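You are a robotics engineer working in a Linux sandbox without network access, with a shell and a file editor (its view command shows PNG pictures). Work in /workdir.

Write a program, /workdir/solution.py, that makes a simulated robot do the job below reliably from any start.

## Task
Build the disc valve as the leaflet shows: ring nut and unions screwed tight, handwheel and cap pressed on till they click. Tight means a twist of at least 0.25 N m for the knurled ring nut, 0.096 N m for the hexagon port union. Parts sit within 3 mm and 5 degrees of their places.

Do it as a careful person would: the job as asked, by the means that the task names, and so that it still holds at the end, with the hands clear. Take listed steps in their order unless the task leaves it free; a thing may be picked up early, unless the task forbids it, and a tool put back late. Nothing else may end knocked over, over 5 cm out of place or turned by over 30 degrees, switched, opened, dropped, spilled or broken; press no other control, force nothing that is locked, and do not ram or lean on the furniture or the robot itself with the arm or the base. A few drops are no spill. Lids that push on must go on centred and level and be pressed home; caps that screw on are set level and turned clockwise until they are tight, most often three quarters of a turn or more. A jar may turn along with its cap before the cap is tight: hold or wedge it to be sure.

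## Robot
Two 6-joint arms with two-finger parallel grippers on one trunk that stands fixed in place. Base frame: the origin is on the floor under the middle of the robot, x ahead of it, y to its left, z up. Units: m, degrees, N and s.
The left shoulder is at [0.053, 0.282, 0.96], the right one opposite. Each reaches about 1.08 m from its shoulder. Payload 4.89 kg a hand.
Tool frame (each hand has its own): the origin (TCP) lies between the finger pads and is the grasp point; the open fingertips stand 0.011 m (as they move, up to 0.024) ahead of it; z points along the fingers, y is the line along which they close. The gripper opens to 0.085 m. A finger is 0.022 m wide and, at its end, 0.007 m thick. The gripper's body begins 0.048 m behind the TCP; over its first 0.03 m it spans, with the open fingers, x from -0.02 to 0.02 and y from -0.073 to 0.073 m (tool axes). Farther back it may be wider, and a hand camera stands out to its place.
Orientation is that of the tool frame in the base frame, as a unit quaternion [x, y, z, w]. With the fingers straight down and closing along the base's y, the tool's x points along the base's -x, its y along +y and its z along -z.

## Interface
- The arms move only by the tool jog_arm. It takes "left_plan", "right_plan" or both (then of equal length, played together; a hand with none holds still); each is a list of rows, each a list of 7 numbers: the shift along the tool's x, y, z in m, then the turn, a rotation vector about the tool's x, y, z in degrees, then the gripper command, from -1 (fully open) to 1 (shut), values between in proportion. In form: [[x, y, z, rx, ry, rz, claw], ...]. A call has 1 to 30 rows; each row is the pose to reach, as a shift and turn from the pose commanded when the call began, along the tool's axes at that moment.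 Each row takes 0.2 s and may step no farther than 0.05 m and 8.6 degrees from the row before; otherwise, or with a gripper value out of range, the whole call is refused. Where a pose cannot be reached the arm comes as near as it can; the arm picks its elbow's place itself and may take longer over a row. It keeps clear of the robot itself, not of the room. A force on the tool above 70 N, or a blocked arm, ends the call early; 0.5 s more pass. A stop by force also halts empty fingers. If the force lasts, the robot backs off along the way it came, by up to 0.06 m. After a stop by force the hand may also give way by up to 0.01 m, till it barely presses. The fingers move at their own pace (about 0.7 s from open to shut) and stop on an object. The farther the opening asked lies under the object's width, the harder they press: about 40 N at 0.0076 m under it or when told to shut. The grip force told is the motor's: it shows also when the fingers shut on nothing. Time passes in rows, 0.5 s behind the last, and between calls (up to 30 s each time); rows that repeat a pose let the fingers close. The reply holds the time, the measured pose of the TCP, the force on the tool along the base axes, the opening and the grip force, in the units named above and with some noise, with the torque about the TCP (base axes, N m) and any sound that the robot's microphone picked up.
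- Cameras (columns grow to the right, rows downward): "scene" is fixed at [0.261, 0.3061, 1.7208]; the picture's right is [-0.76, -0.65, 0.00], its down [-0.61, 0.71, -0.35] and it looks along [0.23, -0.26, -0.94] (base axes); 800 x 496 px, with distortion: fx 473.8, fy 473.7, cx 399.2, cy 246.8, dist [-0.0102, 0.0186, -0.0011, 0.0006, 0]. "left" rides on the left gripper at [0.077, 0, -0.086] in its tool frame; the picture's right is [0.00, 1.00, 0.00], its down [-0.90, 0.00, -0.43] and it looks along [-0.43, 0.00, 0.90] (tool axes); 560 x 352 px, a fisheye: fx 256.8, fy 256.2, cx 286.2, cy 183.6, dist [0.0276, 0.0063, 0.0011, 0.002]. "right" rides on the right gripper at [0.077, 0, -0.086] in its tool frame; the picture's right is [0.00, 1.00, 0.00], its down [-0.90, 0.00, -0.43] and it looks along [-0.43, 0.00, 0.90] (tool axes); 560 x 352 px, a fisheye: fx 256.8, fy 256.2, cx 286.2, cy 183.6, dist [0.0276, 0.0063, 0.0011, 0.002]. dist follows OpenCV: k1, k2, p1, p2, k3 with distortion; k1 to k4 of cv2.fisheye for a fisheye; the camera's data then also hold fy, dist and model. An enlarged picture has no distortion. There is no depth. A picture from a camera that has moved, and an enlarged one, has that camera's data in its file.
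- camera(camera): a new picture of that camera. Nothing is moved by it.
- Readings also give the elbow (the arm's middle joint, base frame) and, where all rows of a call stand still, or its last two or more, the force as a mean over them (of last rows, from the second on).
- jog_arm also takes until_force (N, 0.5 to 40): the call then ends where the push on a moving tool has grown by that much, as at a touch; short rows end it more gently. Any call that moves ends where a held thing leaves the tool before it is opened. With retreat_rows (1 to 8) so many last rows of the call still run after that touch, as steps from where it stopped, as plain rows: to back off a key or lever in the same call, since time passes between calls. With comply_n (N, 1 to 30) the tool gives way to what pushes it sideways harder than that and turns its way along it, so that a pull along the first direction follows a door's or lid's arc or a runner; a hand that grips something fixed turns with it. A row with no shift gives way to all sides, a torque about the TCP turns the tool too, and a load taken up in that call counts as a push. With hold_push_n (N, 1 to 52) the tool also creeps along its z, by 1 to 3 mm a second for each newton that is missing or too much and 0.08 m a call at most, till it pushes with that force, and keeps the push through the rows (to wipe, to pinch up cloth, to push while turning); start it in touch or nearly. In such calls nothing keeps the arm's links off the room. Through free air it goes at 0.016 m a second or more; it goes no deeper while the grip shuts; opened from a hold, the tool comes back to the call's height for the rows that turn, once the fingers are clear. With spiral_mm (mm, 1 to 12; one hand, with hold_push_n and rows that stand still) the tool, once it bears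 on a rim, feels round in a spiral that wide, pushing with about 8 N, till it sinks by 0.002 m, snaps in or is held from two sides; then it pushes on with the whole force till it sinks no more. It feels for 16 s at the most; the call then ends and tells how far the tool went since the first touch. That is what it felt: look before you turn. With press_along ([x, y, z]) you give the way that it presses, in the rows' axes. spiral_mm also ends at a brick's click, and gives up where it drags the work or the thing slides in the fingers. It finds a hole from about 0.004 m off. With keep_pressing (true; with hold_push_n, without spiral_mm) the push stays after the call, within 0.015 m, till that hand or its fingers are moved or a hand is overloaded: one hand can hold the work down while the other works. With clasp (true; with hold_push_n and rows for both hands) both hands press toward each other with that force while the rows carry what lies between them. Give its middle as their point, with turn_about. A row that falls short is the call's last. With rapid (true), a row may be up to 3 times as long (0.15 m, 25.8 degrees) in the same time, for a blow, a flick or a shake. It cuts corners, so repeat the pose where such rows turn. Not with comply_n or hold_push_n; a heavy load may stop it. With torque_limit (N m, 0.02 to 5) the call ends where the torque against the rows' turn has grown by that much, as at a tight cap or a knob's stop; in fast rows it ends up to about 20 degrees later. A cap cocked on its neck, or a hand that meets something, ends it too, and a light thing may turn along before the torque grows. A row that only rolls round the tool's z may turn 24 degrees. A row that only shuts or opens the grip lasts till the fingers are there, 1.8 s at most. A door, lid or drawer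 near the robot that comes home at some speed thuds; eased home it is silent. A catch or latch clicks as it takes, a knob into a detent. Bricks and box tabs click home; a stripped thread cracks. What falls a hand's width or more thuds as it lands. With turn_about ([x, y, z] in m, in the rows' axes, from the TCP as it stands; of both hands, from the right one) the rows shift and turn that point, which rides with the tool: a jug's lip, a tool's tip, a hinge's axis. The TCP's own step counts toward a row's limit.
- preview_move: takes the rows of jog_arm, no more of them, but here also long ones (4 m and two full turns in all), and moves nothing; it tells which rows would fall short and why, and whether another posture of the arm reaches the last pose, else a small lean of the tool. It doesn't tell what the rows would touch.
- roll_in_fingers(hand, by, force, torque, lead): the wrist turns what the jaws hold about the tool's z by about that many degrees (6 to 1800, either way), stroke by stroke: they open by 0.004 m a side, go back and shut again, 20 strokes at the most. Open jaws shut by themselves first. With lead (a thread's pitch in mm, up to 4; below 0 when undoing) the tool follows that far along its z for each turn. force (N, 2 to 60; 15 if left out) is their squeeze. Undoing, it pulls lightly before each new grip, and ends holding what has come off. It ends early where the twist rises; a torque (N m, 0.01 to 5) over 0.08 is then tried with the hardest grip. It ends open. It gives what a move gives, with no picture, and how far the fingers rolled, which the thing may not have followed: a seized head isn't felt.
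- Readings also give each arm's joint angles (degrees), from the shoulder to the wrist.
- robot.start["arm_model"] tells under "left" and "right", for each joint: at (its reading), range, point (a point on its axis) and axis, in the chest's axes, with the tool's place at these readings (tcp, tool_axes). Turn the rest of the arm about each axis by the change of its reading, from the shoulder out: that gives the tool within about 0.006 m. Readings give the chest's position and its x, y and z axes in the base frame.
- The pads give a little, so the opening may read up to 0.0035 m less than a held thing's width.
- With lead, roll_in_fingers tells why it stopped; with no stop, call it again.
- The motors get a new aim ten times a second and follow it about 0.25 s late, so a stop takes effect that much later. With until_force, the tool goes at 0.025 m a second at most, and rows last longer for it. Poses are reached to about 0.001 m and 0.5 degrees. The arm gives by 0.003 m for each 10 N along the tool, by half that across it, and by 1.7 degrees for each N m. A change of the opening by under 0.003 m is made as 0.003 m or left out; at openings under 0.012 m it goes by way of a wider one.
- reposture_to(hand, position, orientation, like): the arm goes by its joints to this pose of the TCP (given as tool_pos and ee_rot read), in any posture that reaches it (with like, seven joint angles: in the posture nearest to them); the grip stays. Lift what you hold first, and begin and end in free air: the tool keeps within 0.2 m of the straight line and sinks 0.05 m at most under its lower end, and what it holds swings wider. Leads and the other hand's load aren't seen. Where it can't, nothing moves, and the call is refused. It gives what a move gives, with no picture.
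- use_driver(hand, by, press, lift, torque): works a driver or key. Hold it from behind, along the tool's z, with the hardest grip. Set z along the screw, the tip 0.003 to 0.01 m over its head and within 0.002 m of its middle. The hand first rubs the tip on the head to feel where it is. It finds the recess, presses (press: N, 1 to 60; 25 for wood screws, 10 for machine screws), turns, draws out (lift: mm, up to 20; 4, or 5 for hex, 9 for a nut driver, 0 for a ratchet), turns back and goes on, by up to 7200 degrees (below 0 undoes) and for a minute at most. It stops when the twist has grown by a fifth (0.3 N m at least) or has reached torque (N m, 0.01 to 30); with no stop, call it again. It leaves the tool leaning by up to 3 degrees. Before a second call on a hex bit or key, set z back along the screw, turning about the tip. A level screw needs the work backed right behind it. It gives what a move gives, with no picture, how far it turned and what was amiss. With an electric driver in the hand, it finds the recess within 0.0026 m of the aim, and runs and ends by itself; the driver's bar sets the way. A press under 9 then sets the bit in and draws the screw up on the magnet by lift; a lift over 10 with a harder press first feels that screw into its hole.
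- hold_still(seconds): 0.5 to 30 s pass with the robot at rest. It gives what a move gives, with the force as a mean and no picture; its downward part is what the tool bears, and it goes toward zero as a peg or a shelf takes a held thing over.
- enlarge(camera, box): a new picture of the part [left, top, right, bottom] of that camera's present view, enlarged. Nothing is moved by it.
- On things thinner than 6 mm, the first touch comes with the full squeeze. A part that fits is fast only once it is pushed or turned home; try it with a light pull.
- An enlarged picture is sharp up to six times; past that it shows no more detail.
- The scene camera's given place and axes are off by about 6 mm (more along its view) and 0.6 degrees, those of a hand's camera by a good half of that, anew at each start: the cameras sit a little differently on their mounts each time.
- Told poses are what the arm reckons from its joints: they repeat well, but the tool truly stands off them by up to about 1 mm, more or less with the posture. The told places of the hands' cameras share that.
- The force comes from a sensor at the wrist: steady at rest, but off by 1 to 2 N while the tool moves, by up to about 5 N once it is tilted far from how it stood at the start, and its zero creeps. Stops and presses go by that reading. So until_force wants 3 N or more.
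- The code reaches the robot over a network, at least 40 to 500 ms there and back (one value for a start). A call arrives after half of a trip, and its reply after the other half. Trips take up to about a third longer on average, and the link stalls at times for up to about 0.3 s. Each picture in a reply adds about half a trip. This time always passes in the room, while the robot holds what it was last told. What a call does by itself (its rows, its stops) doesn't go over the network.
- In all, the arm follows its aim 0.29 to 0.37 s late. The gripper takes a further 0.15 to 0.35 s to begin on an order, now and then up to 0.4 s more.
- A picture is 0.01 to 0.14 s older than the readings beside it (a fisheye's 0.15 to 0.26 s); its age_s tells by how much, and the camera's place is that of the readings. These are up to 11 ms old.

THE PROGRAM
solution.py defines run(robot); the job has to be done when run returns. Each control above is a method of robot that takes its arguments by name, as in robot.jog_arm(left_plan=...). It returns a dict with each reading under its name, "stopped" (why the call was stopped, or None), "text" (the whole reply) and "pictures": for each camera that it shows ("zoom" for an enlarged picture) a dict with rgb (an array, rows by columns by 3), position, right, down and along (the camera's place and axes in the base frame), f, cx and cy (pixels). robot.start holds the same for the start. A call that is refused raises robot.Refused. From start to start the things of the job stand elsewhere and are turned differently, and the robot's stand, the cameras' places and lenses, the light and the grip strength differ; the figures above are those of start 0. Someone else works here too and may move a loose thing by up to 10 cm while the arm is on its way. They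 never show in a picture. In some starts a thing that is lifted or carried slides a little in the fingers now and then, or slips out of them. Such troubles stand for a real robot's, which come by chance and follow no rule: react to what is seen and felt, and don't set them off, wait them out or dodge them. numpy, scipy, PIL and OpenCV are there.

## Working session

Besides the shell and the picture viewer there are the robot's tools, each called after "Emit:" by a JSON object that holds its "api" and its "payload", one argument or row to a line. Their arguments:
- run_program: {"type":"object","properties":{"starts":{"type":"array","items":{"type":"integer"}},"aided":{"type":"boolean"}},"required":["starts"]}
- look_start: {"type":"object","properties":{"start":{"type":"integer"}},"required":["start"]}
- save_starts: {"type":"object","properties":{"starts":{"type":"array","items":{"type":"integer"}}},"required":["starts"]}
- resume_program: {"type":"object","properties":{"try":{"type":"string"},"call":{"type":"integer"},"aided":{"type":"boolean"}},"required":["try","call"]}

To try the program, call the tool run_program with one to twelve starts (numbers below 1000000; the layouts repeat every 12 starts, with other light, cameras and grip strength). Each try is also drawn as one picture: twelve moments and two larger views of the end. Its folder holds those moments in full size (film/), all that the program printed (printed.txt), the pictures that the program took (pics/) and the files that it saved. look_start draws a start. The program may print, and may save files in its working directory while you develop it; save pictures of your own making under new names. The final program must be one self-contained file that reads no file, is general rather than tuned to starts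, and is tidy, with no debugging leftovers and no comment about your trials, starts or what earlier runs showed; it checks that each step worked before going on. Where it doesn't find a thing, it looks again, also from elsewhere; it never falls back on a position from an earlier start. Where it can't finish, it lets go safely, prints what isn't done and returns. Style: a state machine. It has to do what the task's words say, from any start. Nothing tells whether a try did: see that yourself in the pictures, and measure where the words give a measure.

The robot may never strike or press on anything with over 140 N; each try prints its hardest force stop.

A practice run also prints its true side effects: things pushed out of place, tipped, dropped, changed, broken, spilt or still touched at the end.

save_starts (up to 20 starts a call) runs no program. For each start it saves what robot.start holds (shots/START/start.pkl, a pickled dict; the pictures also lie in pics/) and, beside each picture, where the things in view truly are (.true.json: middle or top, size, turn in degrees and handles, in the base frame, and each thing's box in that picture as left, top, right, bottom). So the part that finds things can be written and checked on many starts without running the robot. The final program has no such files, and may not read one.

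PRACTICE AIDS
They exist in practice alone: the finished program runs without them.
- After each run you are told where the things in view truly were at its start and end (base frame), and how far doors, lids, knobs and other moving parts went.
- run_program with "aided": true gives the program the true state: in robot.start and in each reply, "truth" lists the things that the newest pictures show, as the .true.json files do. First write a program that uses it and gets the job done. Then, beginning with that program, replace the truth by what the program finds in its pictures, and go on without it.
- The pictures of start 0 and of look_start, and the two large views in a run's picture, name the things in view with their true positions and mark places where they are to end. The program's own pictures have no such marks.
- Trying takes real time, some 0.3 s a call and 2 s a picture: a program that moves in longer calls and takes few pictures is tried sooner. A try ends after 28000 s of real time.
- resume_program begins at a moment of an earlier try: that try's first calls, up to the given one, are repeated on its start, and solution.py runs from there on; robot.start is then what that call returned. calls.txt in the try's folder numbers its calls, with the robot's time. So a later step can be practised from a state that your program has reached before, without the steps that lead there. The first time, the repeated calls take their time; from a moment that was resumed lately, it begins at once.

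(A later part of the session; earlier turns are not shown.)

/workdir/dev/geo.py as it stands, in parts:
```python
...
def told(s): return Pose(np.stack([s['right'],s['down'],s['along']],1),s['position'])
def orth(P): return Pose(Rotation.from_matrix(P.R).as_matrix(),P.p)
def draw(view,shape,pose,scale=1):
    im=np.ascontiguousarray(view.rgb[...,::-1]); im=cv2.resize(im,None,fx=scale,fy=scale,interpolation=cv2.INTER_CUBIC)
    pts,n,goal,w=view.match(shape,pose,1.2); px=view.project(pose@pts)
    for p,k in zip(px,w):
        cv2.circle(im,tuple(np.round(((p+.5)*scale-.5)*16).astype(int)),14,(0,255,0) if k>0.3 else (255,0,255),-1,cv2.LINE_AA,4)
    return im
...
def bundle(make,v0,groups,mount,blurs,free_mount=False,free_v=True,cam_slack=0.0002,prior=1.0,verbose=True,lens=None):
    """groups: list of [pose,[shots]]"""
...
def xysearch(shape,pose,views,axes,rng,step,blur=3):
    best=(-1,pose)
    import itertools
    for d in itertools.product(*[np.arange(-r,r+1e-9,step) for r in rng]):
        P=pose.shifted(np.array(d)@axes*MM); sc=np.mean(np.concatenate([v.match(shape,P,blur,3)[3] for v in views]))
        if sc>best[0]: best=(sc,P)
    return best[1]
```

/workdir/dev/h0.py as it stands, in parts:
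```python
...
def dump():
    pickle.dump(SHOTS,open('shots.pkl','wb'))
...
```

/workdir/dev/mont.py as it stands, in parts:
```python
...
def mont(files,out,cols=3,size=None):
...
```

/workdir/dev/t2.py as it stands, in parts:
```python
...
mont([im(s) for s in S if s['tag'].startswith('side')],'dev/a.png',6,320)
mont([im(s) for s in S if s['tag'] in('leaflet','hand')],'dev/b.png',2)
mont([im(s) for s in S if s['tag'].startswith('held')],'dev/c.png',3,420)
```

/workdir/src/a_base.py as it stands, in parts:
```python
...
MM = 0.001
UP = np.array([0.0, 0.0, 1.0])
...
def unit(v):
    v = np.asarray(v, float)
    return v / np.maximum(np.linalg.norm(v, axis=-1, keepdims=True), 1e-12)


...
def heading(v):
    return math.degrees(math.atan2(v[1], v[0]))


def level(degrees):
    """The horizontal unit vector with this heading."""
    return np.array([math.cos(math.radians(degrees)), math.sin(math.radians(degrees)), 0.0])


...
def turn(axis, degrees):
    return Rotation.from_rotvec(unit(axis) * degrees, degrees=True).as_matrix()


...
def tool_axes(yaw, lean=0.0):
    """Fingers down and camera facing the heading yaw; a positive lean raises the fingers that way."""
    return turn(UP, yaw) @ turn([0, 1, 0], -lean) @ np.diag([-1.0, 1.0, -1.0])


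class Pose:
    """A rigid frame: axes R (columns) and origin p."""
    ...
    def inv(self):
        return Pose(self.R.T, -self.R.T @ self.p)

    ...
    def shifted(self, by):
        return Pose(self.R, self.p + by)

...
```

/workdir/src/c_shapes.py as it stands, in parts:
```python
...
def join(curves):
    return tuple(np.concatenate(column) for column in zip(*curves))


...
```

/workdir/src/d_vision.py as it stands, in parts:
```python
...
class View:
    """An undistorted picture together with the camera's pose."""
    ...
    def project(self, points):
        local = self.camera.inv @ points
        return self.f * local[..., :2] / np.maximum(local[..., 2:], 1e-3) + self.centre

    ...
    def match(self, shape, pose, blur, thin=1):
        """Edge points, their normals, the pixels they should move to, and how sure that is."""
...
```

View /workdir/start0/pics/000_scene.png

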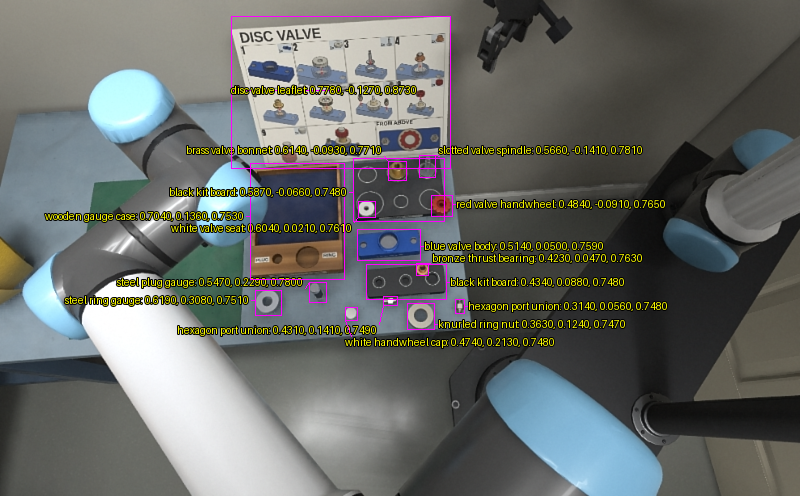

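```bash
cd /workdir && cat dev/e3.py && cat dev/g5.py && ls shots/0 shots/0/pics && cat shots/0/pics/*scene.true.json | head -150
```

```text
def run(robot):
    t0=time.time()
    L=H(robot,'left'); Rr=H(robot,'right'); T=truth(robot.start)
    Rr.go(Pose(tool_axes(0),[0.35,-0.6,1.1]))
    c=np.array(T['blue valve body'][0]['centre'])
    L.go(Pose(tool_axes(-45),c+[0,0,0.2]))
    for yaw,lean,d in [(-45,0,.17),(15,0,.17),(75,0,.17),(135,0,.17),(-105,0,.17),(-160,0,.17),(-45,20,.17),(-45,-25,.2),(45,20,.19),(-45,0,.27),(-135,25,.2)]:
        q=viewpose(c,yaw,lean,d); print(yaw,lean,L.K.solve([q])[:2])
        L.go(q,hold=2); print((L.aim.inv@L.pose).p*1000,Rotation.from_matrix((L.aim.inv@L.pose).R).as_rotvec(degrees=True),L.r['left_joint angles'])
        L.zoom(c,0.075,'body')
        if lean or yaw==-45: L.zoom(c+[0,0,0.015],0.03,'collar')
    for name,k,tag in [('white valve seat',0,'seat'),('slotted valve spindle',0,'spindle'),('bronze thrust bearing',0,'bearing'),('brass valve bonnet',0,'bonnet'),('knurled ring nut',0,'nut'),('hexagon port union',1,'union'),('red valve handwheel',0,'wheel'),('white handwheel cap',0,'cap')]:
        t=T[name][k]; c=np.array(t['centre'])
        for yaw,lean in [(-45,-10),(-45,30),(-100,10),(10,10)]:
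            q=viewpose(c,yaw,lean,0.17 if tag!='spindle' else 0.2)
            L.go(Pose(L.aim.R,[*L.aim.p[:2],0.87])) if yaw==-45 and lean==-10 and L.aim.p[2]<0.87 else 0
            L.go(q,hold=2); print(tag,(L.aim.inv@L.pose).p*1000,Rotation.from_matrix((L.aim.inv@L.pose).R).as_rotvec(degrees=True),L.r['stopped'])
            L.zoom(c,max(t['size'])*0.5+0.009,tag)
        L.go(Pose(tool_axes(-45),[*L.aim.p[:2],0.88]))
    print(time.time()-t0)
    # leaflet
    L.go(Pose(tool_axes(-45,40),[0.6,0.05,0.97]))
    L.go(Pose(tool_axes(-45,60),[0.64,-0.06,0.92]),hold=2)
    robot.camera(camera='left')
    for P in ([0.725,-0.165,0.87],[0.77,-0.125,0.87]):
        L.zoom(P,0.045,'leaflet')
    L.go(Pose(tool_axes(-45),[0.5,0.1,1.0]))
    spot=np.array([0.40,0.10,1.02])
    qr=viewpose(spot,90,64.5,0.33)
    Rr.go(Pose(tool_axes(90),[0.40,-0.5,1.1])); park=Pose(qr.R,qr.p+[0,-0.35,0.03]); Rr.go(park)
    L.go(Pose(tool_axes(0),spot),hold=1); Rr.go(qr,hold=2); Rr.zoom(spot+[0,0,0.09],0.16,'hand')
    L.go(Pose(tool_axes(-90),spot),hold=2); Rr.zoom(spot+[0,0,0.09],0.16,'hand'); Rr.go(park)
    for name,zg,tag in [('slotted valve spindle',0.815,'spindle'),('bronze thrust bearing',0.784,'bearing'),('brass valve bonnet',0.796,'bonnet'),('knurled ring nut',0.766,'nut'),('red valve handwheel',0.787,'wheel'),('white handwheel cap',0.770,'cap')]:
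        t=T[name][-1]; c=np.array(t['centre']); R=tool_axes(-45)
        L.go(Pose(R,[c[0],c[1],0.9]))
        L.grip(min(0.085,t['size'][0]+0.015))
        L.go(Pose(R,[c[0],c[1],zg]))
        L.grip(0); print(name,L.brief())
        L.go(Pose(R,[c[0],c[1],0.9]),hold=2)
        h=zg-c[2]; rad=max(t['size'])*0.5+0.009
        L.zoom(L.pose@[0,0,h],rad,'held_'+tag)
        L.go(Pose(tool_axes(-90),spot+[0,0,h]),hold=2); Rr.go(qr,hold=2)
        Rr.zoom(spot,rad,'side_'+tag)
        for lean in (30,65):
            Rt=tool_axes(-90,lean)
            L.go(Pose(Rt,spot-Rt[:,2]*h),hold=2); Rr.zoom(spot,rad,'side_'+tag)
        Rr.go(park)
        L.go(Pose(R,[c[0],c[1],0.9]))
        L.go(Pose(R,[c[0],c[1],zg+0.0005])); print(L.brief())
        L.grip(min(0.085,t['size'][0]+0.015))
        L.go(Pose(R,[c[0],c[1],0.9]))
    dump(); print(time.time()-t0)
exec(open('dev/geo.py').read())
S=pickle.load(open('runs/009_start0/shots.pkl','rb'))
m=Pose(*pickle.load(open('dev/mount1.pkl','rb')))
V={'spindle':dict(rp=5,cp=.8,z1=8,R=18,c=.6,z2=12,rs=6,z3=54,cs=.8,rt=4.5,H=66,ct=1),
'bearing':dict(R=13,c=.4,z1=2,rs=8.5,cs=.8,H=14,r=6.2,ci=.5),
'bonnet':dict(r0=18,c0=.8,z1=5,R=20.5,c=.4,z2=9,rs=12,cs=.8,H=29,r=6.25,ci=.5,rb=8.8,cb=.6,zb=13),
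'nut':dict(R=26.3,H=14,r=13.35,ci=.8,zl=10,rb=23.1,cb=.8),
'wheel':dict(H=18.5,rr=10.15,cr=.8,zr=12.5,r=4.6,cb=.8),
'cap':dict(r0=10,c0=.8,z1=6,R=12,c=1,H=15,c1=.3)}
ims=[]
for name,d in V.items():
    f=DEF[name][1]; v0=list(d.values()); make=lambda v:LatheG(f(*v),(1,2) if name=='wheel' else ())
    g=[]
    for s,lean in zip([s for s in S if s['tag']=='side_'+name],(0,30,65)):
        R=turn([1,0,0],-lean); P=Pose(R,s['P']-R[:,2]*d['H']*MM/2)
        vw=View(s,orth(told(s))); ax=vw.camera.R.T[:2]
        P=xysearch(make(v0),P,[vw],ax,(5,5),0.7,4)
        g.append([P,[s]])
    v,_,views=bundle(make,v0,g,Pose(),[4,3,3,2,2,2],False,False,verbose=False)
    fix=np.array([30 if k in('R','rs') and name!='nut' or (name=='nut' and k=='r') or (name=='wheel' and k=='r') else 0.7 for k in d])
    v,_,views=bundle(make,v0,g,Pose(),[2,1.5,1.5,1.2,1,1,1],False,True,prior=fix)
    print(name,dict(zip(d,v.round(2).tolist())))
    ims+=[draw(views[i][0],make(v),g[i][0]) for i in range(3)]
mont(ims,'dev/a.png',6,350)
shots/0:
pics
start.pkl

shots/0/pics:
000_left.json
000_left.png
000_left.true.json
000_right.json
000_right.png
000_right.true.json
000_scene.json
000_scene.png
000_scene.true.json
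{"time_s": 0.0, "things": [{"name": "blue valve body", "centre": [0.514, 0.05, 0.759], "size": [0.132, 0.05, 0.038], "yaw": -134.0, "tilt": 0, "foot_top_z": [0.74, 0.778], "box": [357, 229, 420, 260]}, {"name": "white valve seat", "centre": [0.604, 0.021, 0.761], "size": [0.036, 0.036, 0.01], "yaw": 126.0, "tilt": 0, "foot_top_z": [0.756, 0.766], "box": [358, 201, 375, 217]}, {"name": "slotted valve spindle", "centre": [0.566, -0.141, 0.781], "size": [0.036, 0.036, 0.066], "yaw": -24.0, "tilt": 0, "foot_top_z": [0.748, 0.814], "box": [419, 155, 435, 177]}, {"name": "bronze thrust bearing", "centre": [0.423, 0.047, 0.763], "size": [0.026, 0.026, 0.014], "yaw": -79.0, "tilt": 0, "foot_top_z": [0.756, 0.77], "box": [416, 263, 428, 275]}, {"name": "brass valve bonnet", "centre": [0.614, -0.093, 0.771], "size": [0.041, 0.041, 0.029], "yaw": 148.0, "tilt": 0, "foot_top_z": [0.756, 0.785], "box": [388, 161, 406, 180]}, {"name": "knurled ring nut", "centre": [0.363, 0.124, 0.747], "size": [0.054, 0.054, 0.014], "yaw": 145.0, "tilt": 0, "foot_top_z": [0.74, 0.754], "box": [407, 303, 434, 329]}, {"name": "hexagon port union", "centre": [0.431, 0.141, 0.749], "size": [0.02, 0.017, 0.027], "yaw": 135.0, "tilt": 90, "foot_top_z": [0.739, 0.76], "box": [383, 296, 397, 305]}, {"name": "hexagon port union", "centre": [0.314, 0.056, 0.748], "size": [0.02, 0.017, 0.027], "yaw": 37.0, "tilt": 90, "foot_top_z": [0.74, 0.757], "box": [455, 299, 464, 313]}, {"name": "red valve handwheel", "centre": [0.484, -0.091, 0.765], "size": [0.042, 0.042, 0.019], "yaw": 135.0, "tilt": 0, "foot_top_z": [0.756, 0.775], "box": [431, 195, 452, 216]}, {"name": "white handwheel cap", "centre": [0.474, 0.213, 0.748], "size": [0.024, 0.024, 0.015], "yaw": 29.0, "tilt": 0, "foot_top_z": [0.74, 0.755], "box": [345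, 307, 357, 320]}, {"name": "steel plug gauge", "centre": [0.547, 0.229, 0.78], "size": [0.02, 0.02, 0.08], "yaw": 169.0, "tilt": 0, "foot_top_z": [0.74, 0.82], "box": [309, 282, 326, 302]}, {"name": "steel ring gauge", "centre": [0.619, 0.308, 0.751], "size": [0.048, 0.048, 0.022], "yaw": -121.0, "tilt": 0, "foot_top_z": [0.74, 0.762], "box": [255, 290, 281, 315]}, {"name": "wooden gauge case", "centre": [0.704, 0.136, 0.753], "size": [0.192, 0.252, 0.026], "yaw": -135.0, "tilt": 0, "foot_top_z": [0.74, 0.766], "box": [250, 163, 344, 279]}, {"name": "disc valve leaflet", "centre": [0.778, -0.127, 0.873], "size": [0.42, 0.193, 0.265], "yaw": -135.0, "tilt": 0, "foot_top_z": [0.74, 1.005], "box": [231, 16, 450, 168]}, {"name": "black kit board", "centre": [0.587, -0.066, 0.748], "size": [0.2, 0.138, 0.016], "yaw": -135.0, "tilt": 0, "foot_top_z": [0.74, 0.756], "box": [353, 158, 444, 221]}, {"name": "black kit board", "centre": [0.434, 0.088, 0.748], "size": [0.164, 0.06, 0.016], "yaw": -135.0, "tilt": 0, "foot_top_z": [0.74, 0.756], "box": [366, 264, 446, 299]}]}
```

```bash
cd /workdir && cat > dev/t3.py <<'E'
exec(open('dev/geo.py').read())
S=pickle.load(open('runs/009_start0/shots.pkl','rb'))
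mont([np.ascontiguousarray(S[i]['rgb'][...,::-1]) for i in list(range(37,45))],'dev/a.png',4,480)
for i,s in enumerate(S): print(i,s['tag'],end='; ')
E
python3 dev/t3.py
```

```text
0 body; 1 collar; 2 body; 3 body; 4 body; 5 body; 6 body; 7 body; 8 collar; 9 body; 10 collar; 11 body; 12 collar; 13 body; 14 collar; 15 body; 16 collar; 17 seat; 18 seat; 19 seat; 20 seat; 21 spindle; 22 spindle; 23 spindle; 24 spindle; 25 bearing; 26 bearing; 27 bearing; 28 bearing; 29 bonnet; 30 bonnet; 31 bonnet; 32 bonnet; 33 nut; 34 nut; 35 nut; 36 nut; 37 union; 38 union; 39 union; 40 union; 41 wheel; 42 wheel; 43 wheel; 44 wheel; 45 cap; 46 cap; 47 cap; 48 cap; 49 leaflet; 50 leaflet; 51 hand; 52 hand; 53 held_spindle; 54 side_spindle; 55 side_spindle; 56 side_spindle; 57 held_bearing; 58 side_bearing; 59 side_bearing; 60 side_bearing; 61 held_bonnet; 62 side_bonnet; 63 side_bonnet; 64 side_bonnet; 65 held_nut; 66 side_nut; 67 side_nut; 68 side_nut; 69 held_wheel; 70 side_wheel; 71 side_wheel; 72 side_wheel; 73 held_cap; 74 side_cap; 75 side_cap; 76 side_cap; 
```

View /workdir/dev/a.png

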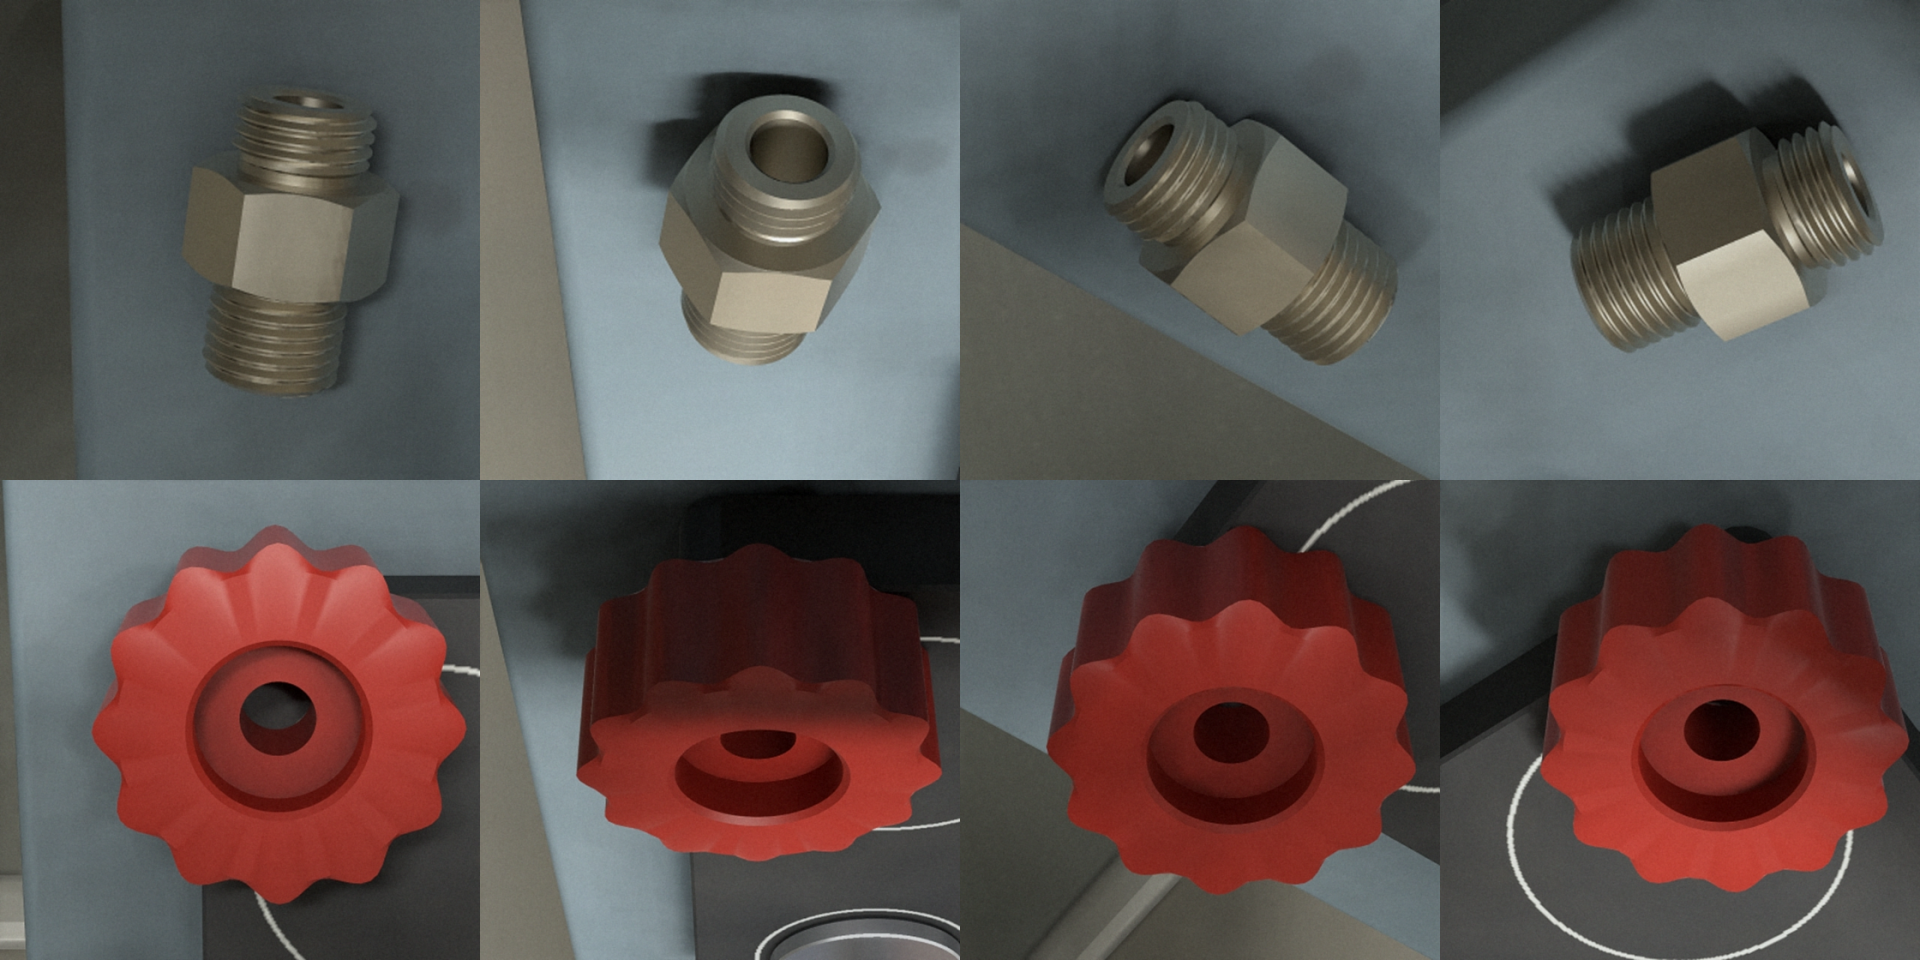

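```bash
cd /workdir && cat > dev/g6.py <<'E'
exec(open('dev/geo.py').read())
S=pickle.load(open('runs/009_start0/shots.pkl','rb'))
m=Pose(*pickle.load(open('dev/mount1.pkl','rb')))
class UnionG:
    def __init__(s,v):
        af,z1,z2,c1,c2,H,rf0,rb0,rf1,rb1=np.array(v)*MM; s.size=0.017; s.g=(af,z1,z2,H)
        R=af/2/math.cos(math.pi/6); c=[]
        t=np.linspace(0,2*np.pi,36,endpoint=False)
        cir=lambda r,z:(np.stack([r*np.cos(t),r*np.sin(t),z+0*t],1),np.stack([-np.sin(t),np.cos(t),0*t],1))
        for k in range(6):
            c.append((R*level(60*k)+np.outer(np.linspace(z1+c1,z2-c2,12)[1:-1],UP),np.tile(UP,(10,1))))
            n=level(60*k+30); e=np.cross(UP,n); u=np.linspace(-1,1,12)[1:-1]*R/2
            for z,cc in ((z1,c1),(z2,-c2)):
                zz=z+cc*(u/(R/2))**2; c.append((n*af/2+np.outer(u,e)+np.outer(zz,UP),unit(e+np.outer(2*cc*u/(R/2)**2,UP))))
        c+=[cir(rf0,0),cir(rb0,0),cir(rf1,H),cir(rb1,H)]
        s.c=join(c)
    def edges(s,eye): return s.c
    def distance(s,p):
        af,z1,z2,H=s.g; r=np.hypot(p[...,0],p[...,1]); z=p[...,2]
        hx=np.max([abs(p@level(a)) for a in (30,90,150)],0)-af/2
        d=np.maximum(np.maximum(hx,abs(z-(z1+z2)/2)-(z2-z1)/2),(abs(z-(z1+z2)/2)-(z2-z1)/2+0.58*(r-af/2))*.87)
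        return np.minimum(d,np.maximum(r-6*MM,abs(z-H/2)-H/2+np.maximum(r-5.3*MM,0)))+0.1*MM
v0=[17,8,18,.75,.75,27,5.5,4,5.2,4]
sh=S[37:41]; views=[View(s,orth(told(s))@m) for s in sh]
best=(-1,None)
for yaw in range(120,150,3):
    R=turn(UP,yaw)@turn([0,1,0],90)@turn(UP,30); P=Pose(R,np.array([.314,.056,.7485])-R[:,2]*.0135)
    P=xysearch(UnionG(v0),P,views[:2],np.eye(3),(2,2,1),1,6); sc=np.mean([v.match(UnionG(v0),P,6)[3].mean() for v in views])
    print(yaw,sc)
    if sc>best[0]: best=(sc,P)
g=[[best[1],sh]]
v,_,views=bundle(UnionG,v0,g,m,[6,5,4,3,3,3],False,False)
v,_,views=bundle(UnionG,v0,g,m,[4,3,3,2,2,1.5,1.5],False,True,prior=0.5)
print(v.round(2),g[0][0].p,g[0][0].R)
pickle.dump((g[0][0].R,g[0][0].p),open('dev/union0.pkl','wb'))
mont([draw(vw,UnionG(v),g[0][0],1.6) for vw in views],'dev/a.png',2)
E
python3 dev/g6.py
```

```text
120 0.42851797249568824
123 0.4667120498065284
126 0.47991359084674545
129 0.4744388094518493
132 0.4173898391232794
135 0.414403049819628
138 0.37197757446620217
141 0.33655265013720287
144 0.2874062796978065
147 0.2642342863538781
score [0.46, 0.58, 0.49, 0.52] slack mm [[-0.06, 0.06, 0.0], [-0.13, 0.02, -0.15], [-0.02, 0.02, 0.01], [0.2, -0.1, 0.14]]
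score [0.45, 0.54, 0.45, 0.5] slack mm [[-0.09, 0.08, -0.01], [-0.13, 0.02, -0.16], [-0.05, -0.02, 0.01], [0.26, -0.08, 0.16]]
[16.92  7.84 17.73  0.73  0.71 26.39  5.22  4.    5.09  4.51] [0.3211 0.0461 0.7488] [[-0.4005 -0.6885 -0.6047]
 [-0.3025 -0.5236  0.7965]
 [-0.8649  0.5019  0.0015]]Traceback (most recent call last):
  File "/workdir/dev/g6.py", line 36, in <module>
    mont([draw(vw,UnionG(v),g[0][0],1.6) for vw in views],'dev/a.png',2)
          ~~~~^^^^^^^^^^^^^^^^^^^^^^^^^^
  File "<string>", line 7, in draw
AttributeError: 'list' object has no attribute 'rgb'
```

View /workdir/dev/a.png

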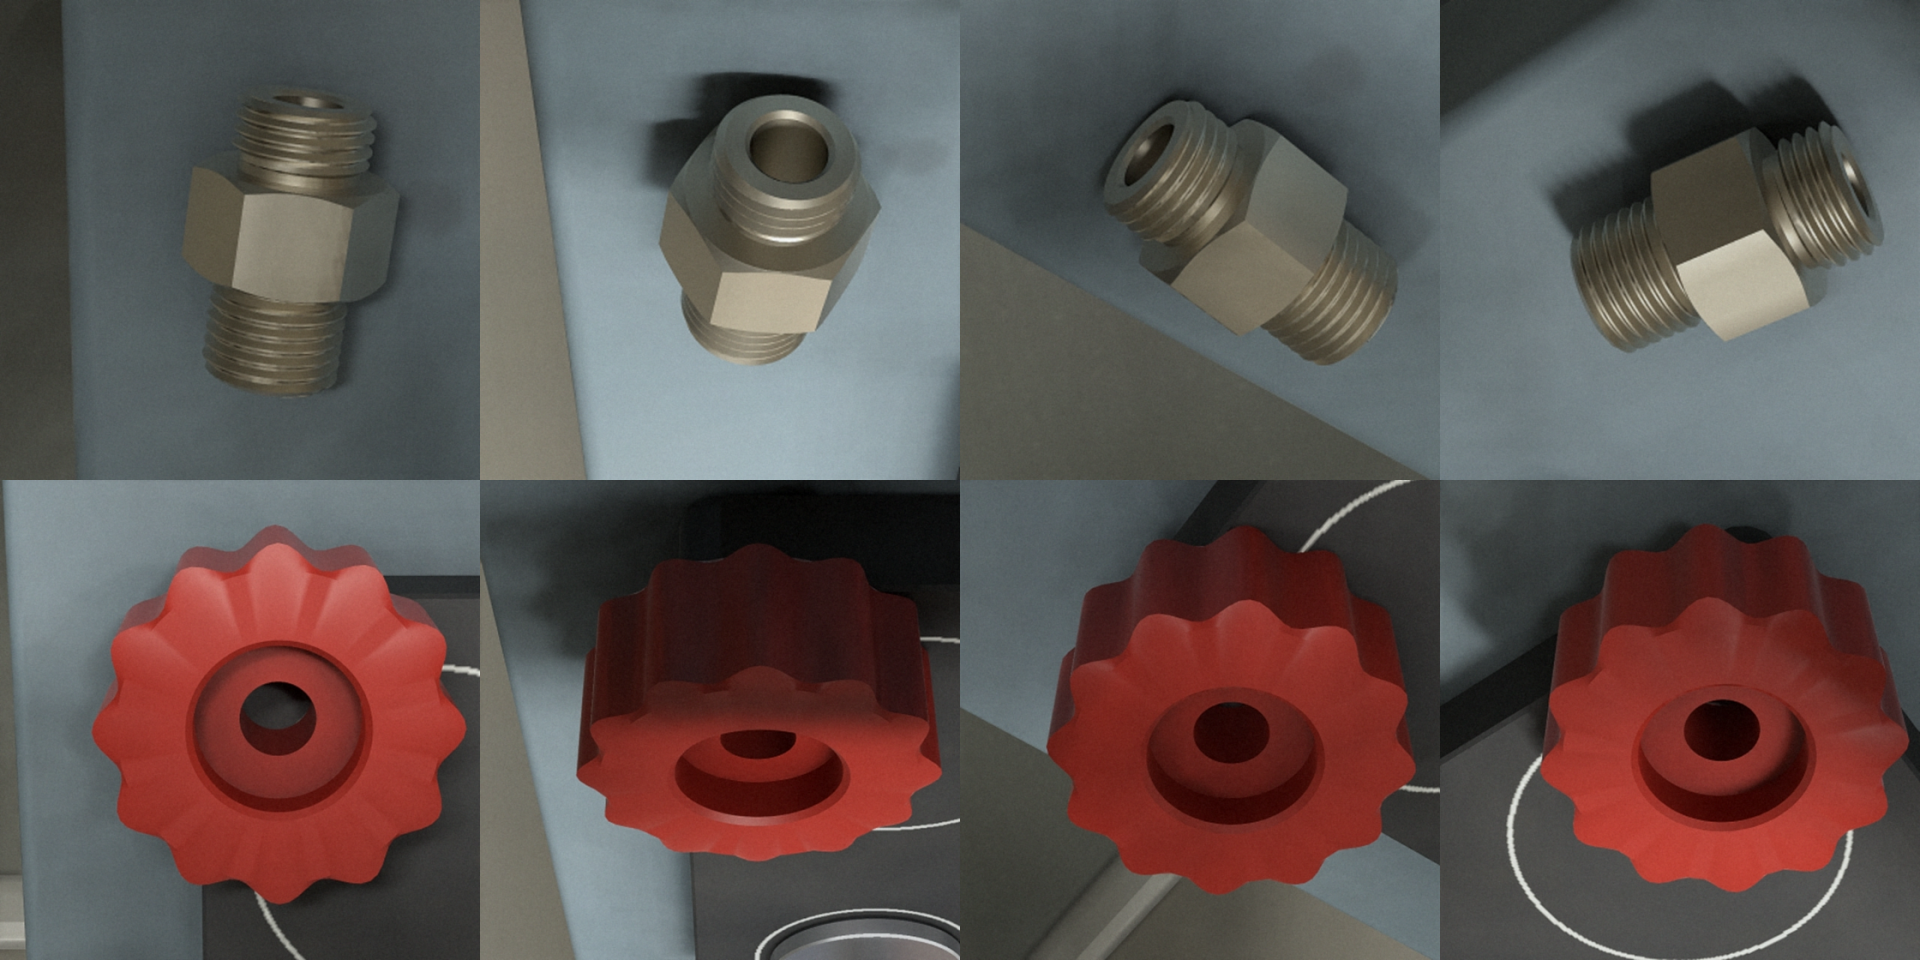

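```bash
cd /workdir && sed -i 's/for yaw in range(120,150,3)/for yaw in (-56,-53,-50)/; s/for vw in views\],/for vw in views[0]],/; s/    print(yaw,sc)//' dev/g6.py && python3 dev/g6.py
```

```text
score [0.49, 0.59, 0.56, 0.5] slack mm [[-0.01, 0.0, 0.01], [-0.14, 0.03, -0.14], [-0.0, 0.02, 0.02], [0.16, -0.06, 0.11]]
score [0.45, 0.56, 0.54, 0.52] slack mm [[-0.09, 0.08, -0.01], [-0.13, 0.02, -0.16], [-0.06, -0.02, 0.01], [0.27, -0.08, 0.15]]
[16.91  7.68 17.58  0.7   0.73 26.75  5.4   4.15  5.24  4.  ] [0.3057 0.0663 0.7489] [[ 0.3952  0.6916  0.6046]
 [ 0.3032  0.5231 -0.7965]
 [-0.8671  0.4981 -0.003 ]]
```

View /workdir/dev/a.png

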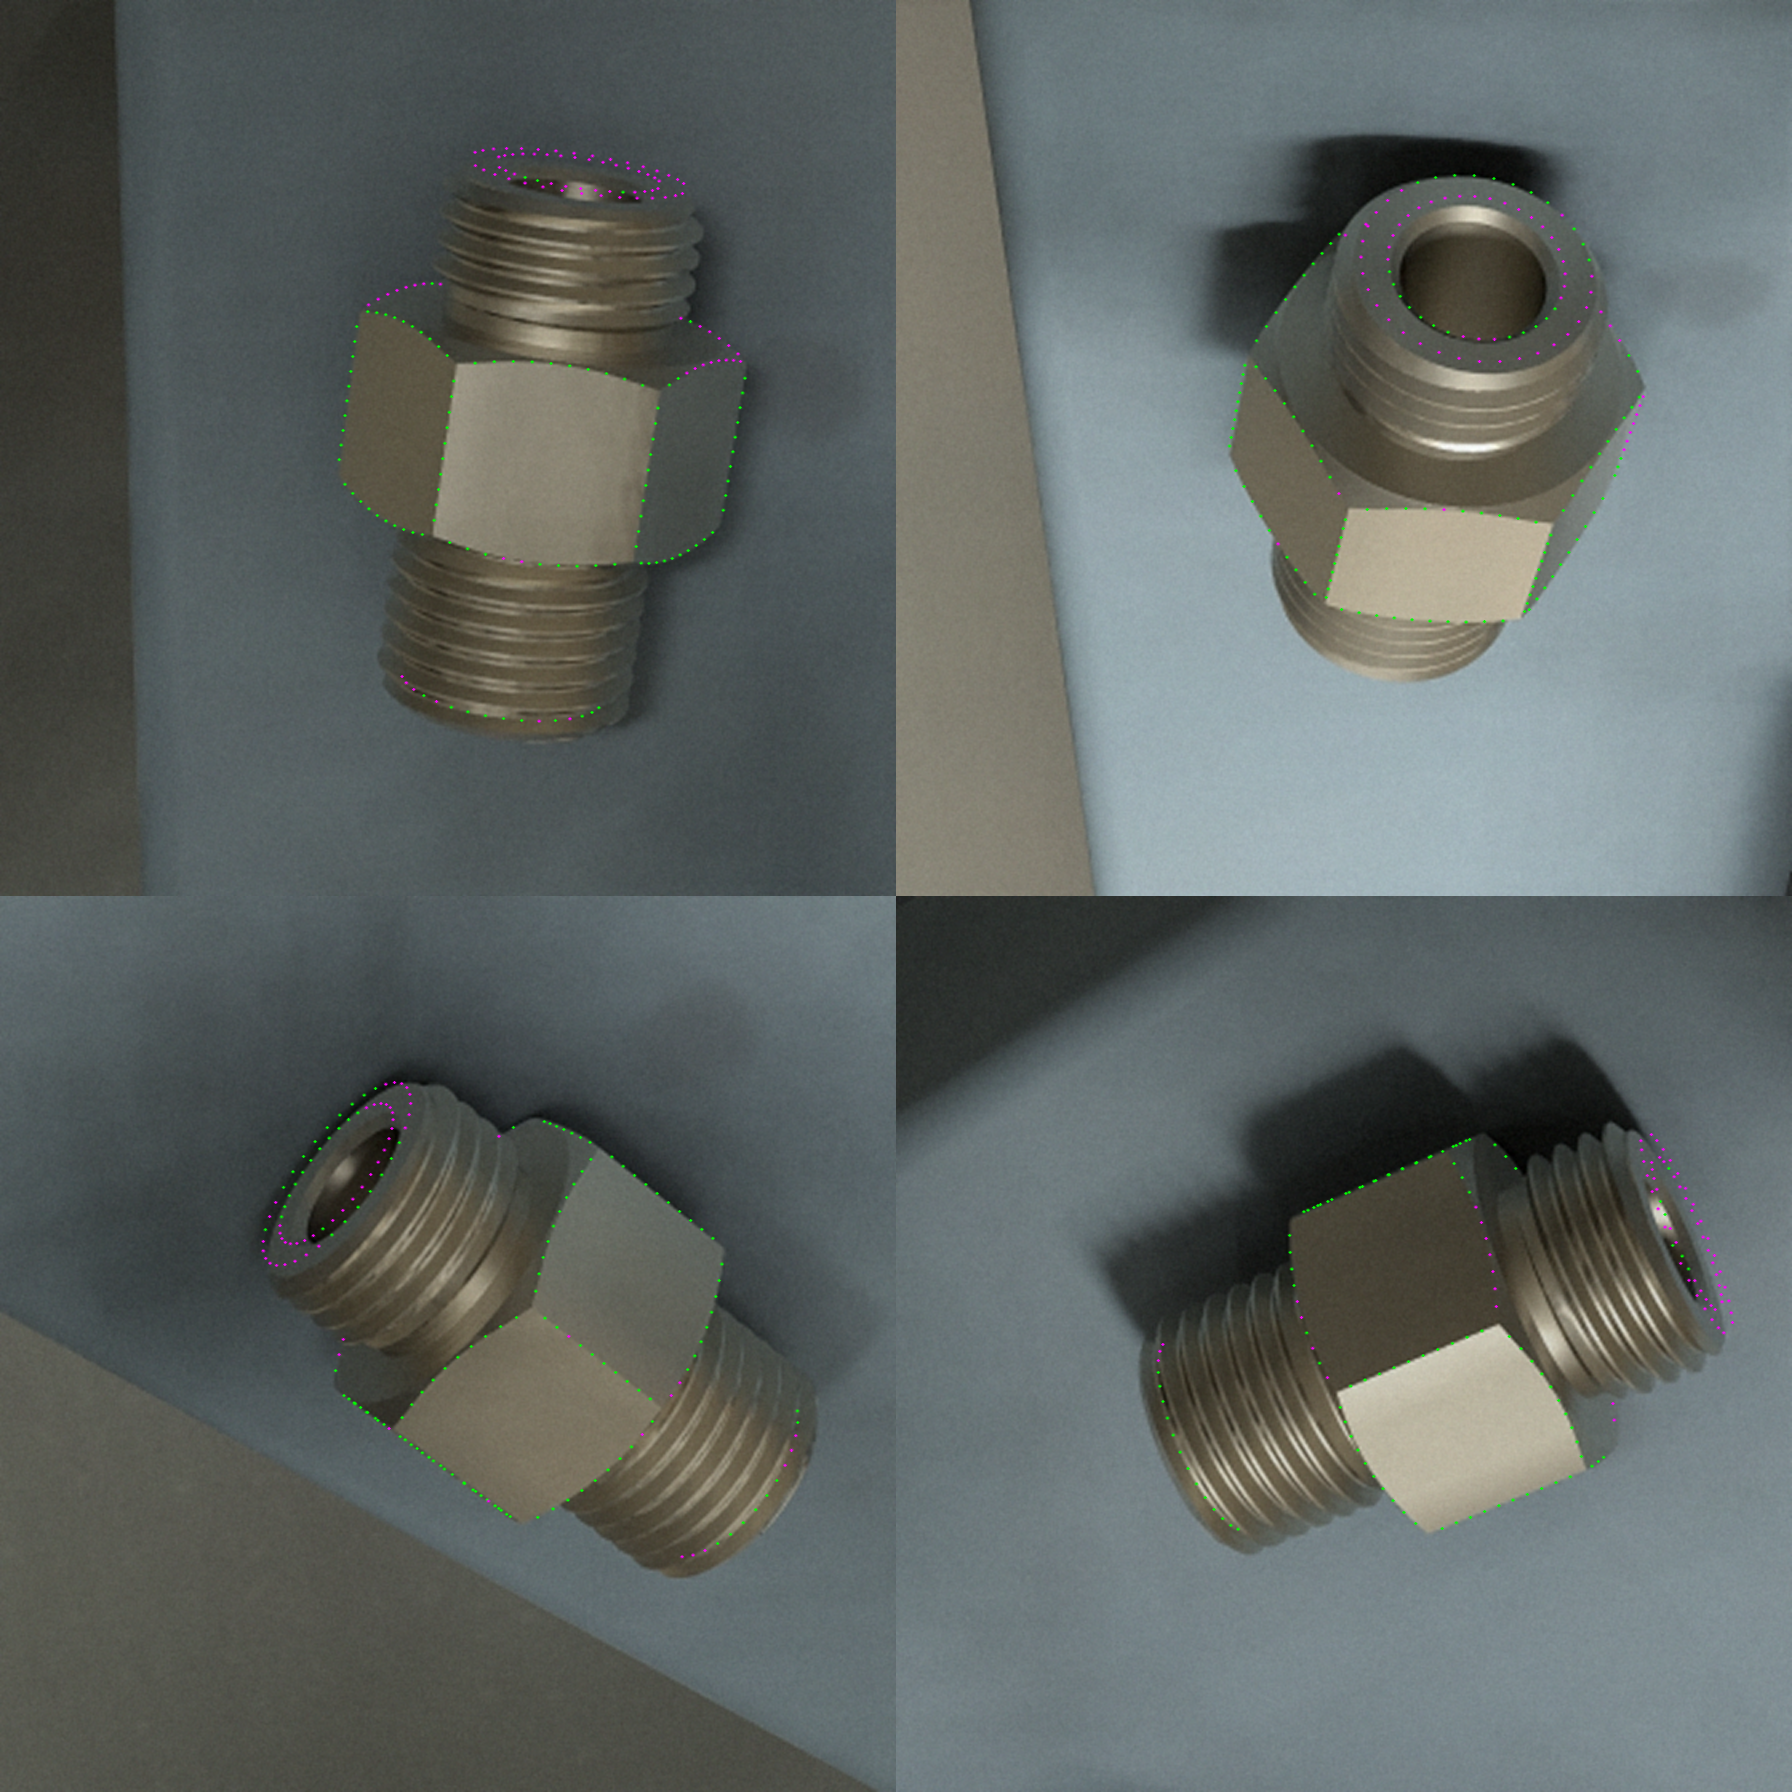

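```bash
cd /workdir && cat > dev/g7.py <<'E'
src=open('dev/g6.py').read().split('v0=[17')[0]; exec(src)
v0=[17,7,17,.75,.75,27,5.6,3.5,5.5,3.5]
sh=S[37:41]; P=Pose(*pickle.load(open('dev/union0.pkl','rb'))); P=P.shifted(P.z*0.0006)
g=[[P,sh]]
v,_,views=bundle(UnionG,v0,g,m,[3,3,2,2,1.5,1.5],False,True,prior=0.5); views=views[0]; P=g[0][0]
print(v.round(2)); pickle.dump((P.R,P.p),open('dev/union1.pkl','wb'))
ims=[]
for vw in (views[0],views[3]):
    eye=P.inv@vw.camera.p; e=level(heading(eye)+90)
    X,Z=np.meshgrid(np.arange(-11,11,.04),np.arange(-2,29,.04))
    px=vw.project(P@(X[...,None]*e*MM+Z[...,None]*UP*MM)).astype(np.float32)
    im=cv2.remap(np.ascontiguousarray(vw.rgb[...,::-1]),px,None,cv2.INTER_CUBIC); im=np.clip(im*1.5,0,255).astype(np.uint8)
    for z in range(0,28): cv2.line(im,(60,int((z+2)/.04)),(100 if z%5 else 120,int((z+2)/.04)),(0,255,255),1); cv2.line(im,(450,int((z+2)/.04)),(490,int((z+2)/.04)),(0,255,255),1)
    for r in (-6.5,-5.5,5.5,6.5):
        for y in range(0,775,10): im[y:y+2,int((r+11)/.04)]=(0,255,0)
    ims.append(im)
mont(ims+[draw(views[1],UnionG(v),P,1.3)],'dev/a.png',3)
# wheel outline
sh=S[41:45]
class WheelG:
    def __init__(s,v):
        H,rr,zr,r,zt,zb,a0,a1,a2,a3=np.array(v)*MM; s.size=0.023; s.g=(H,rr,zr,r,a0,a1,a2,a3)
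        t=np.linspace(0,2*np.pi,144,endpoint=False); c=[]
        cir=lambda r,z:(np.stack([r*np.cos(t),r*np.sin(t),z+0*t],1)[::3],np.stack([-np.sin(t),np.cos(t),0*t],1)[::3])
        f=lambda t,z:np.stack([s.rad(t)*np.cos(t),s.rad(t)*np.sin(t),z+0*t],1)
        for z in (zt,zb): c.append((f(t,z),unit(f(t+1e-4,z)-f(t,z))))
        c+=[cir(rr+.0008,H),cir(rr,H-.0008),cir(rr,zr),cir(r,zr)]; s.c=join(c)
    def rad(s,t): return sum(a*np.cos(12*k*t) for k,a in enumerate(s.g[4:]))
    def edges(s,eye): return s.c
    def distance(s,p):
        H,rr,zr,r0=s.g[:4]; r=np.hypot(p[...,0],p[...,1]); z=p[...,2]
        d=np.maximum(r-s.rad(np.arctan2(p[...,1],p[...,0])),abs(z-H/2+.0004)-H/2+.0008)
        return np.maximum(np.maximum(d,r0-r),np.minimum(rr-r,z-zr))+.1*MM
v0=[18.5,10.15,12.5,4.6,17.7,.5,19.5,1.25,.25,0]
views=[View(s,orth(told(s))@m) for s in sh]
P=Pose(turn(UP,135),[.484,-.091,.756]); P=xysearch(WheelG(v0),P,views[:2],np.eye(3),(1,1,1),.5,4)
g=[[P,sh]]
v,_,_=bundle(WheelG,v0,g,m,[4,3,3],False,False)
v,_,vs=bundle(WheelG,v0,g,m,[4,3,3,2,2,1.5,1.5],False,True,prior=0.5); print(v.round(2),g[0][0].p)
mont([draw(vw,WheelG(v),g[0][0],1) for vw in vs[0]],'dev/b.png',4,450)
mont([cv2.imread('dev/a.png'),cv2.imread('dev/b.png')],'dev/a.png',1,1600)
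E
python3 dev/g7.py
```

```text
score [0.5, 0.7, 0.65, 0.68] slack mm [[-0.09, 0.09, -0.0], [-0.12, 0.01, -0.16], [-0.06, -0.02, 0.01], [0.27, -0.09, 0.16]]
[16.92  7.12 17.    0.7   0.73 27.09  5.73  3.97  5.51  3.5 ]
score [0.46, 0.38, 0.38, 0.43] slack mm [[-0.04, 0.11, -0.06], [-0.01, -0.01, 0.01], [-0.01, -0.04, 0.02], [0.06, -0.05, 0.03]]
score [0.59, 0.44, 0.48, 0.51] slack mm [[-0.04, 0.12, -0.1], [-0.01, -0.02, 0.01], [0.02, -0.0, 0.05], [0.03, -0.09, 0.04]]
[18.55 10.17 12.57  4.64 17.84  0.24 20.32  1.3   0.08  0.09] [ 0.4836 -0.0912  0.7568]
```

View /workdir/dev/a.png

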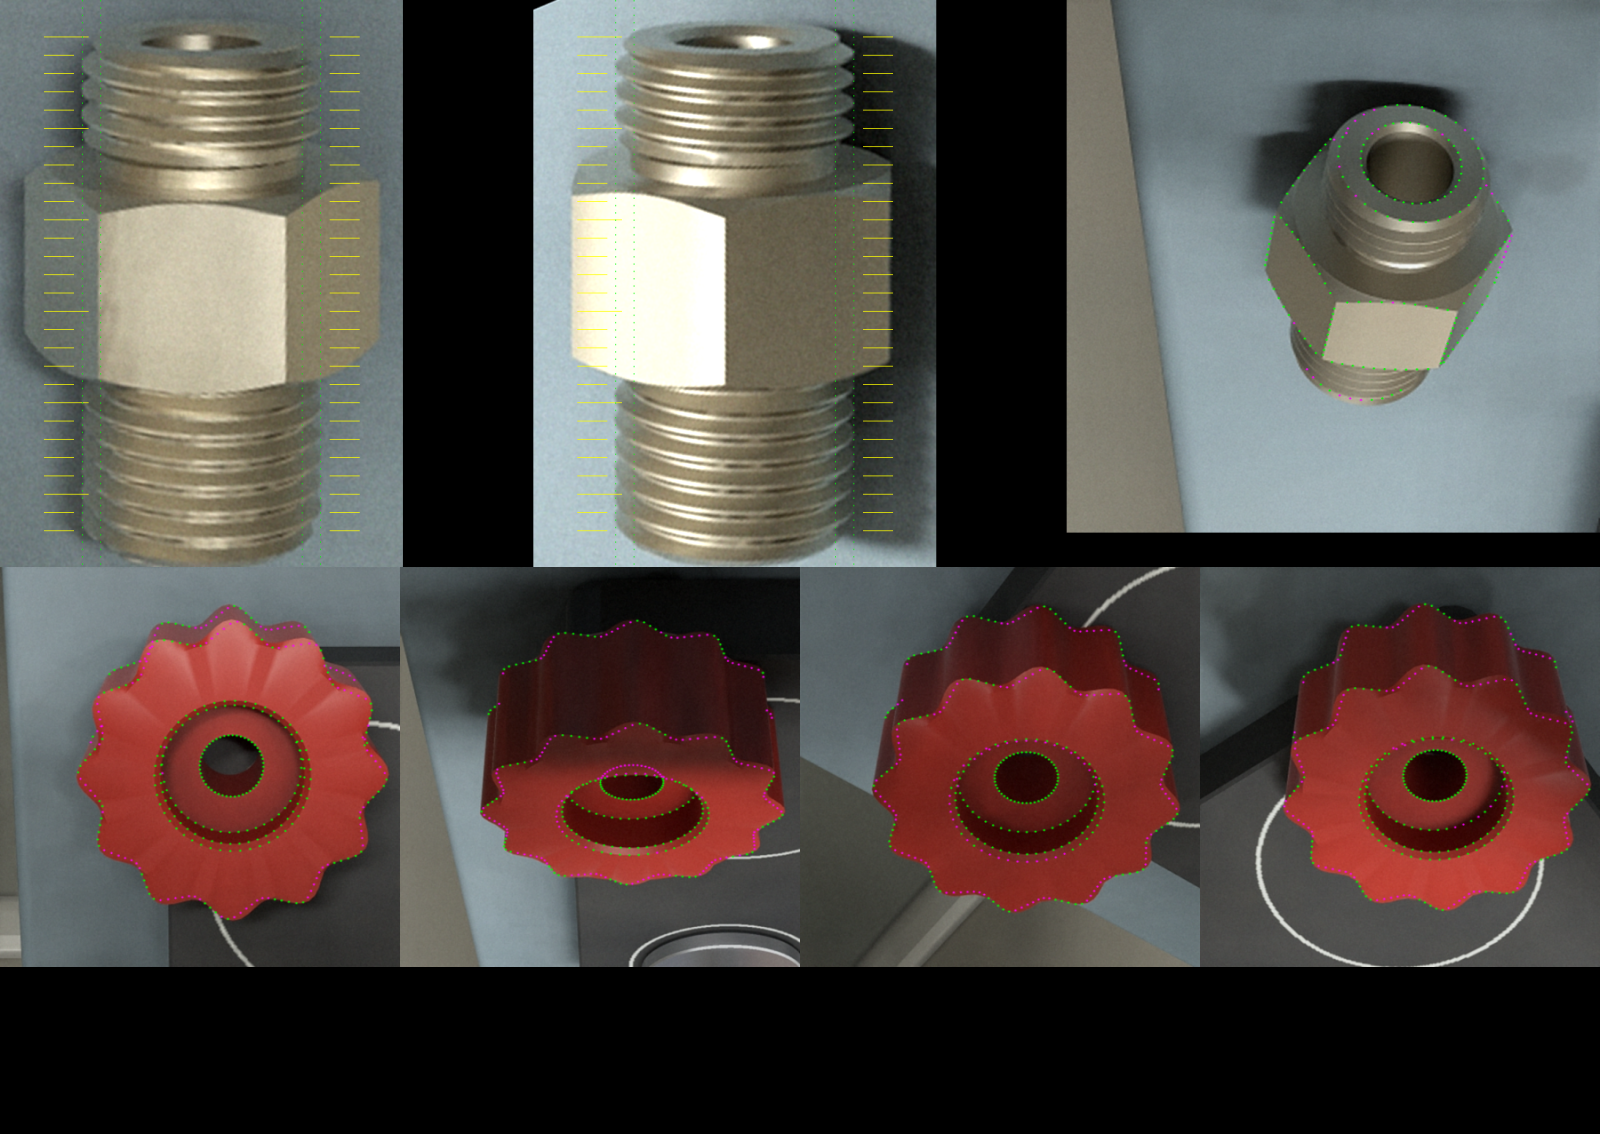

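```bash
cd /workdir && cat > dev/g8.py <<'E'
exec(open('dev/geo.py').read())
S=pickle.load(open('runs/009_start0/shots.pkl','rb'))
spot=np.array([0.40,0.10,1.02]); ims=[]
def ortho(s,T,ax,lim,step):
    vw=View(s,orth(told(s)))
    U,Z=np.meshgrid(np.arange(lim[0],lim[1],step),np.arange(lim[2],lim[3],step))
    px=vw.project(T@(U[...,None]*np.array(ax)*MM+Z[...,None]*UP*MM)).astype(np.float32)
    im=cv2.remap(np.ascontiguousarray(vw.rgb[...,::-1]),px,None,cv2.INTER_CUBIC); im=(255*(im/255.)**.55).astype(np.uint8)
    for u in range(lim[0],lim[1],10):
        im[::4,int((u-lim[0])/step)]=(0,255,0) if u else (0,0,255); cv2.putText(im,str(u),(int((u-lim[0])/step),10),0,.3,(0,0,255))
    for z in range(lim[2],lim[3],10):
        im[int((z-lim[2])/step),::4]=(0,255,0) if z else (0,0,255); cv2.putText(im,str(z),(0,int((z-lim[2])/step)),0,.3,(0,0,255))
    return im
ims.append(ortho(S[51],Pose(tool_axes(0),spot),[1,0,0],(-70,120,-190,30),.27))
ims.append(ortho(S[52],Pose(tool_axes(-90),spot),[0,1,0],(-90,90,-190,30),.27))
mont(ims,'dev/a.png',2)
E
python3 dev/g8.py
```

```text
(no output)
```

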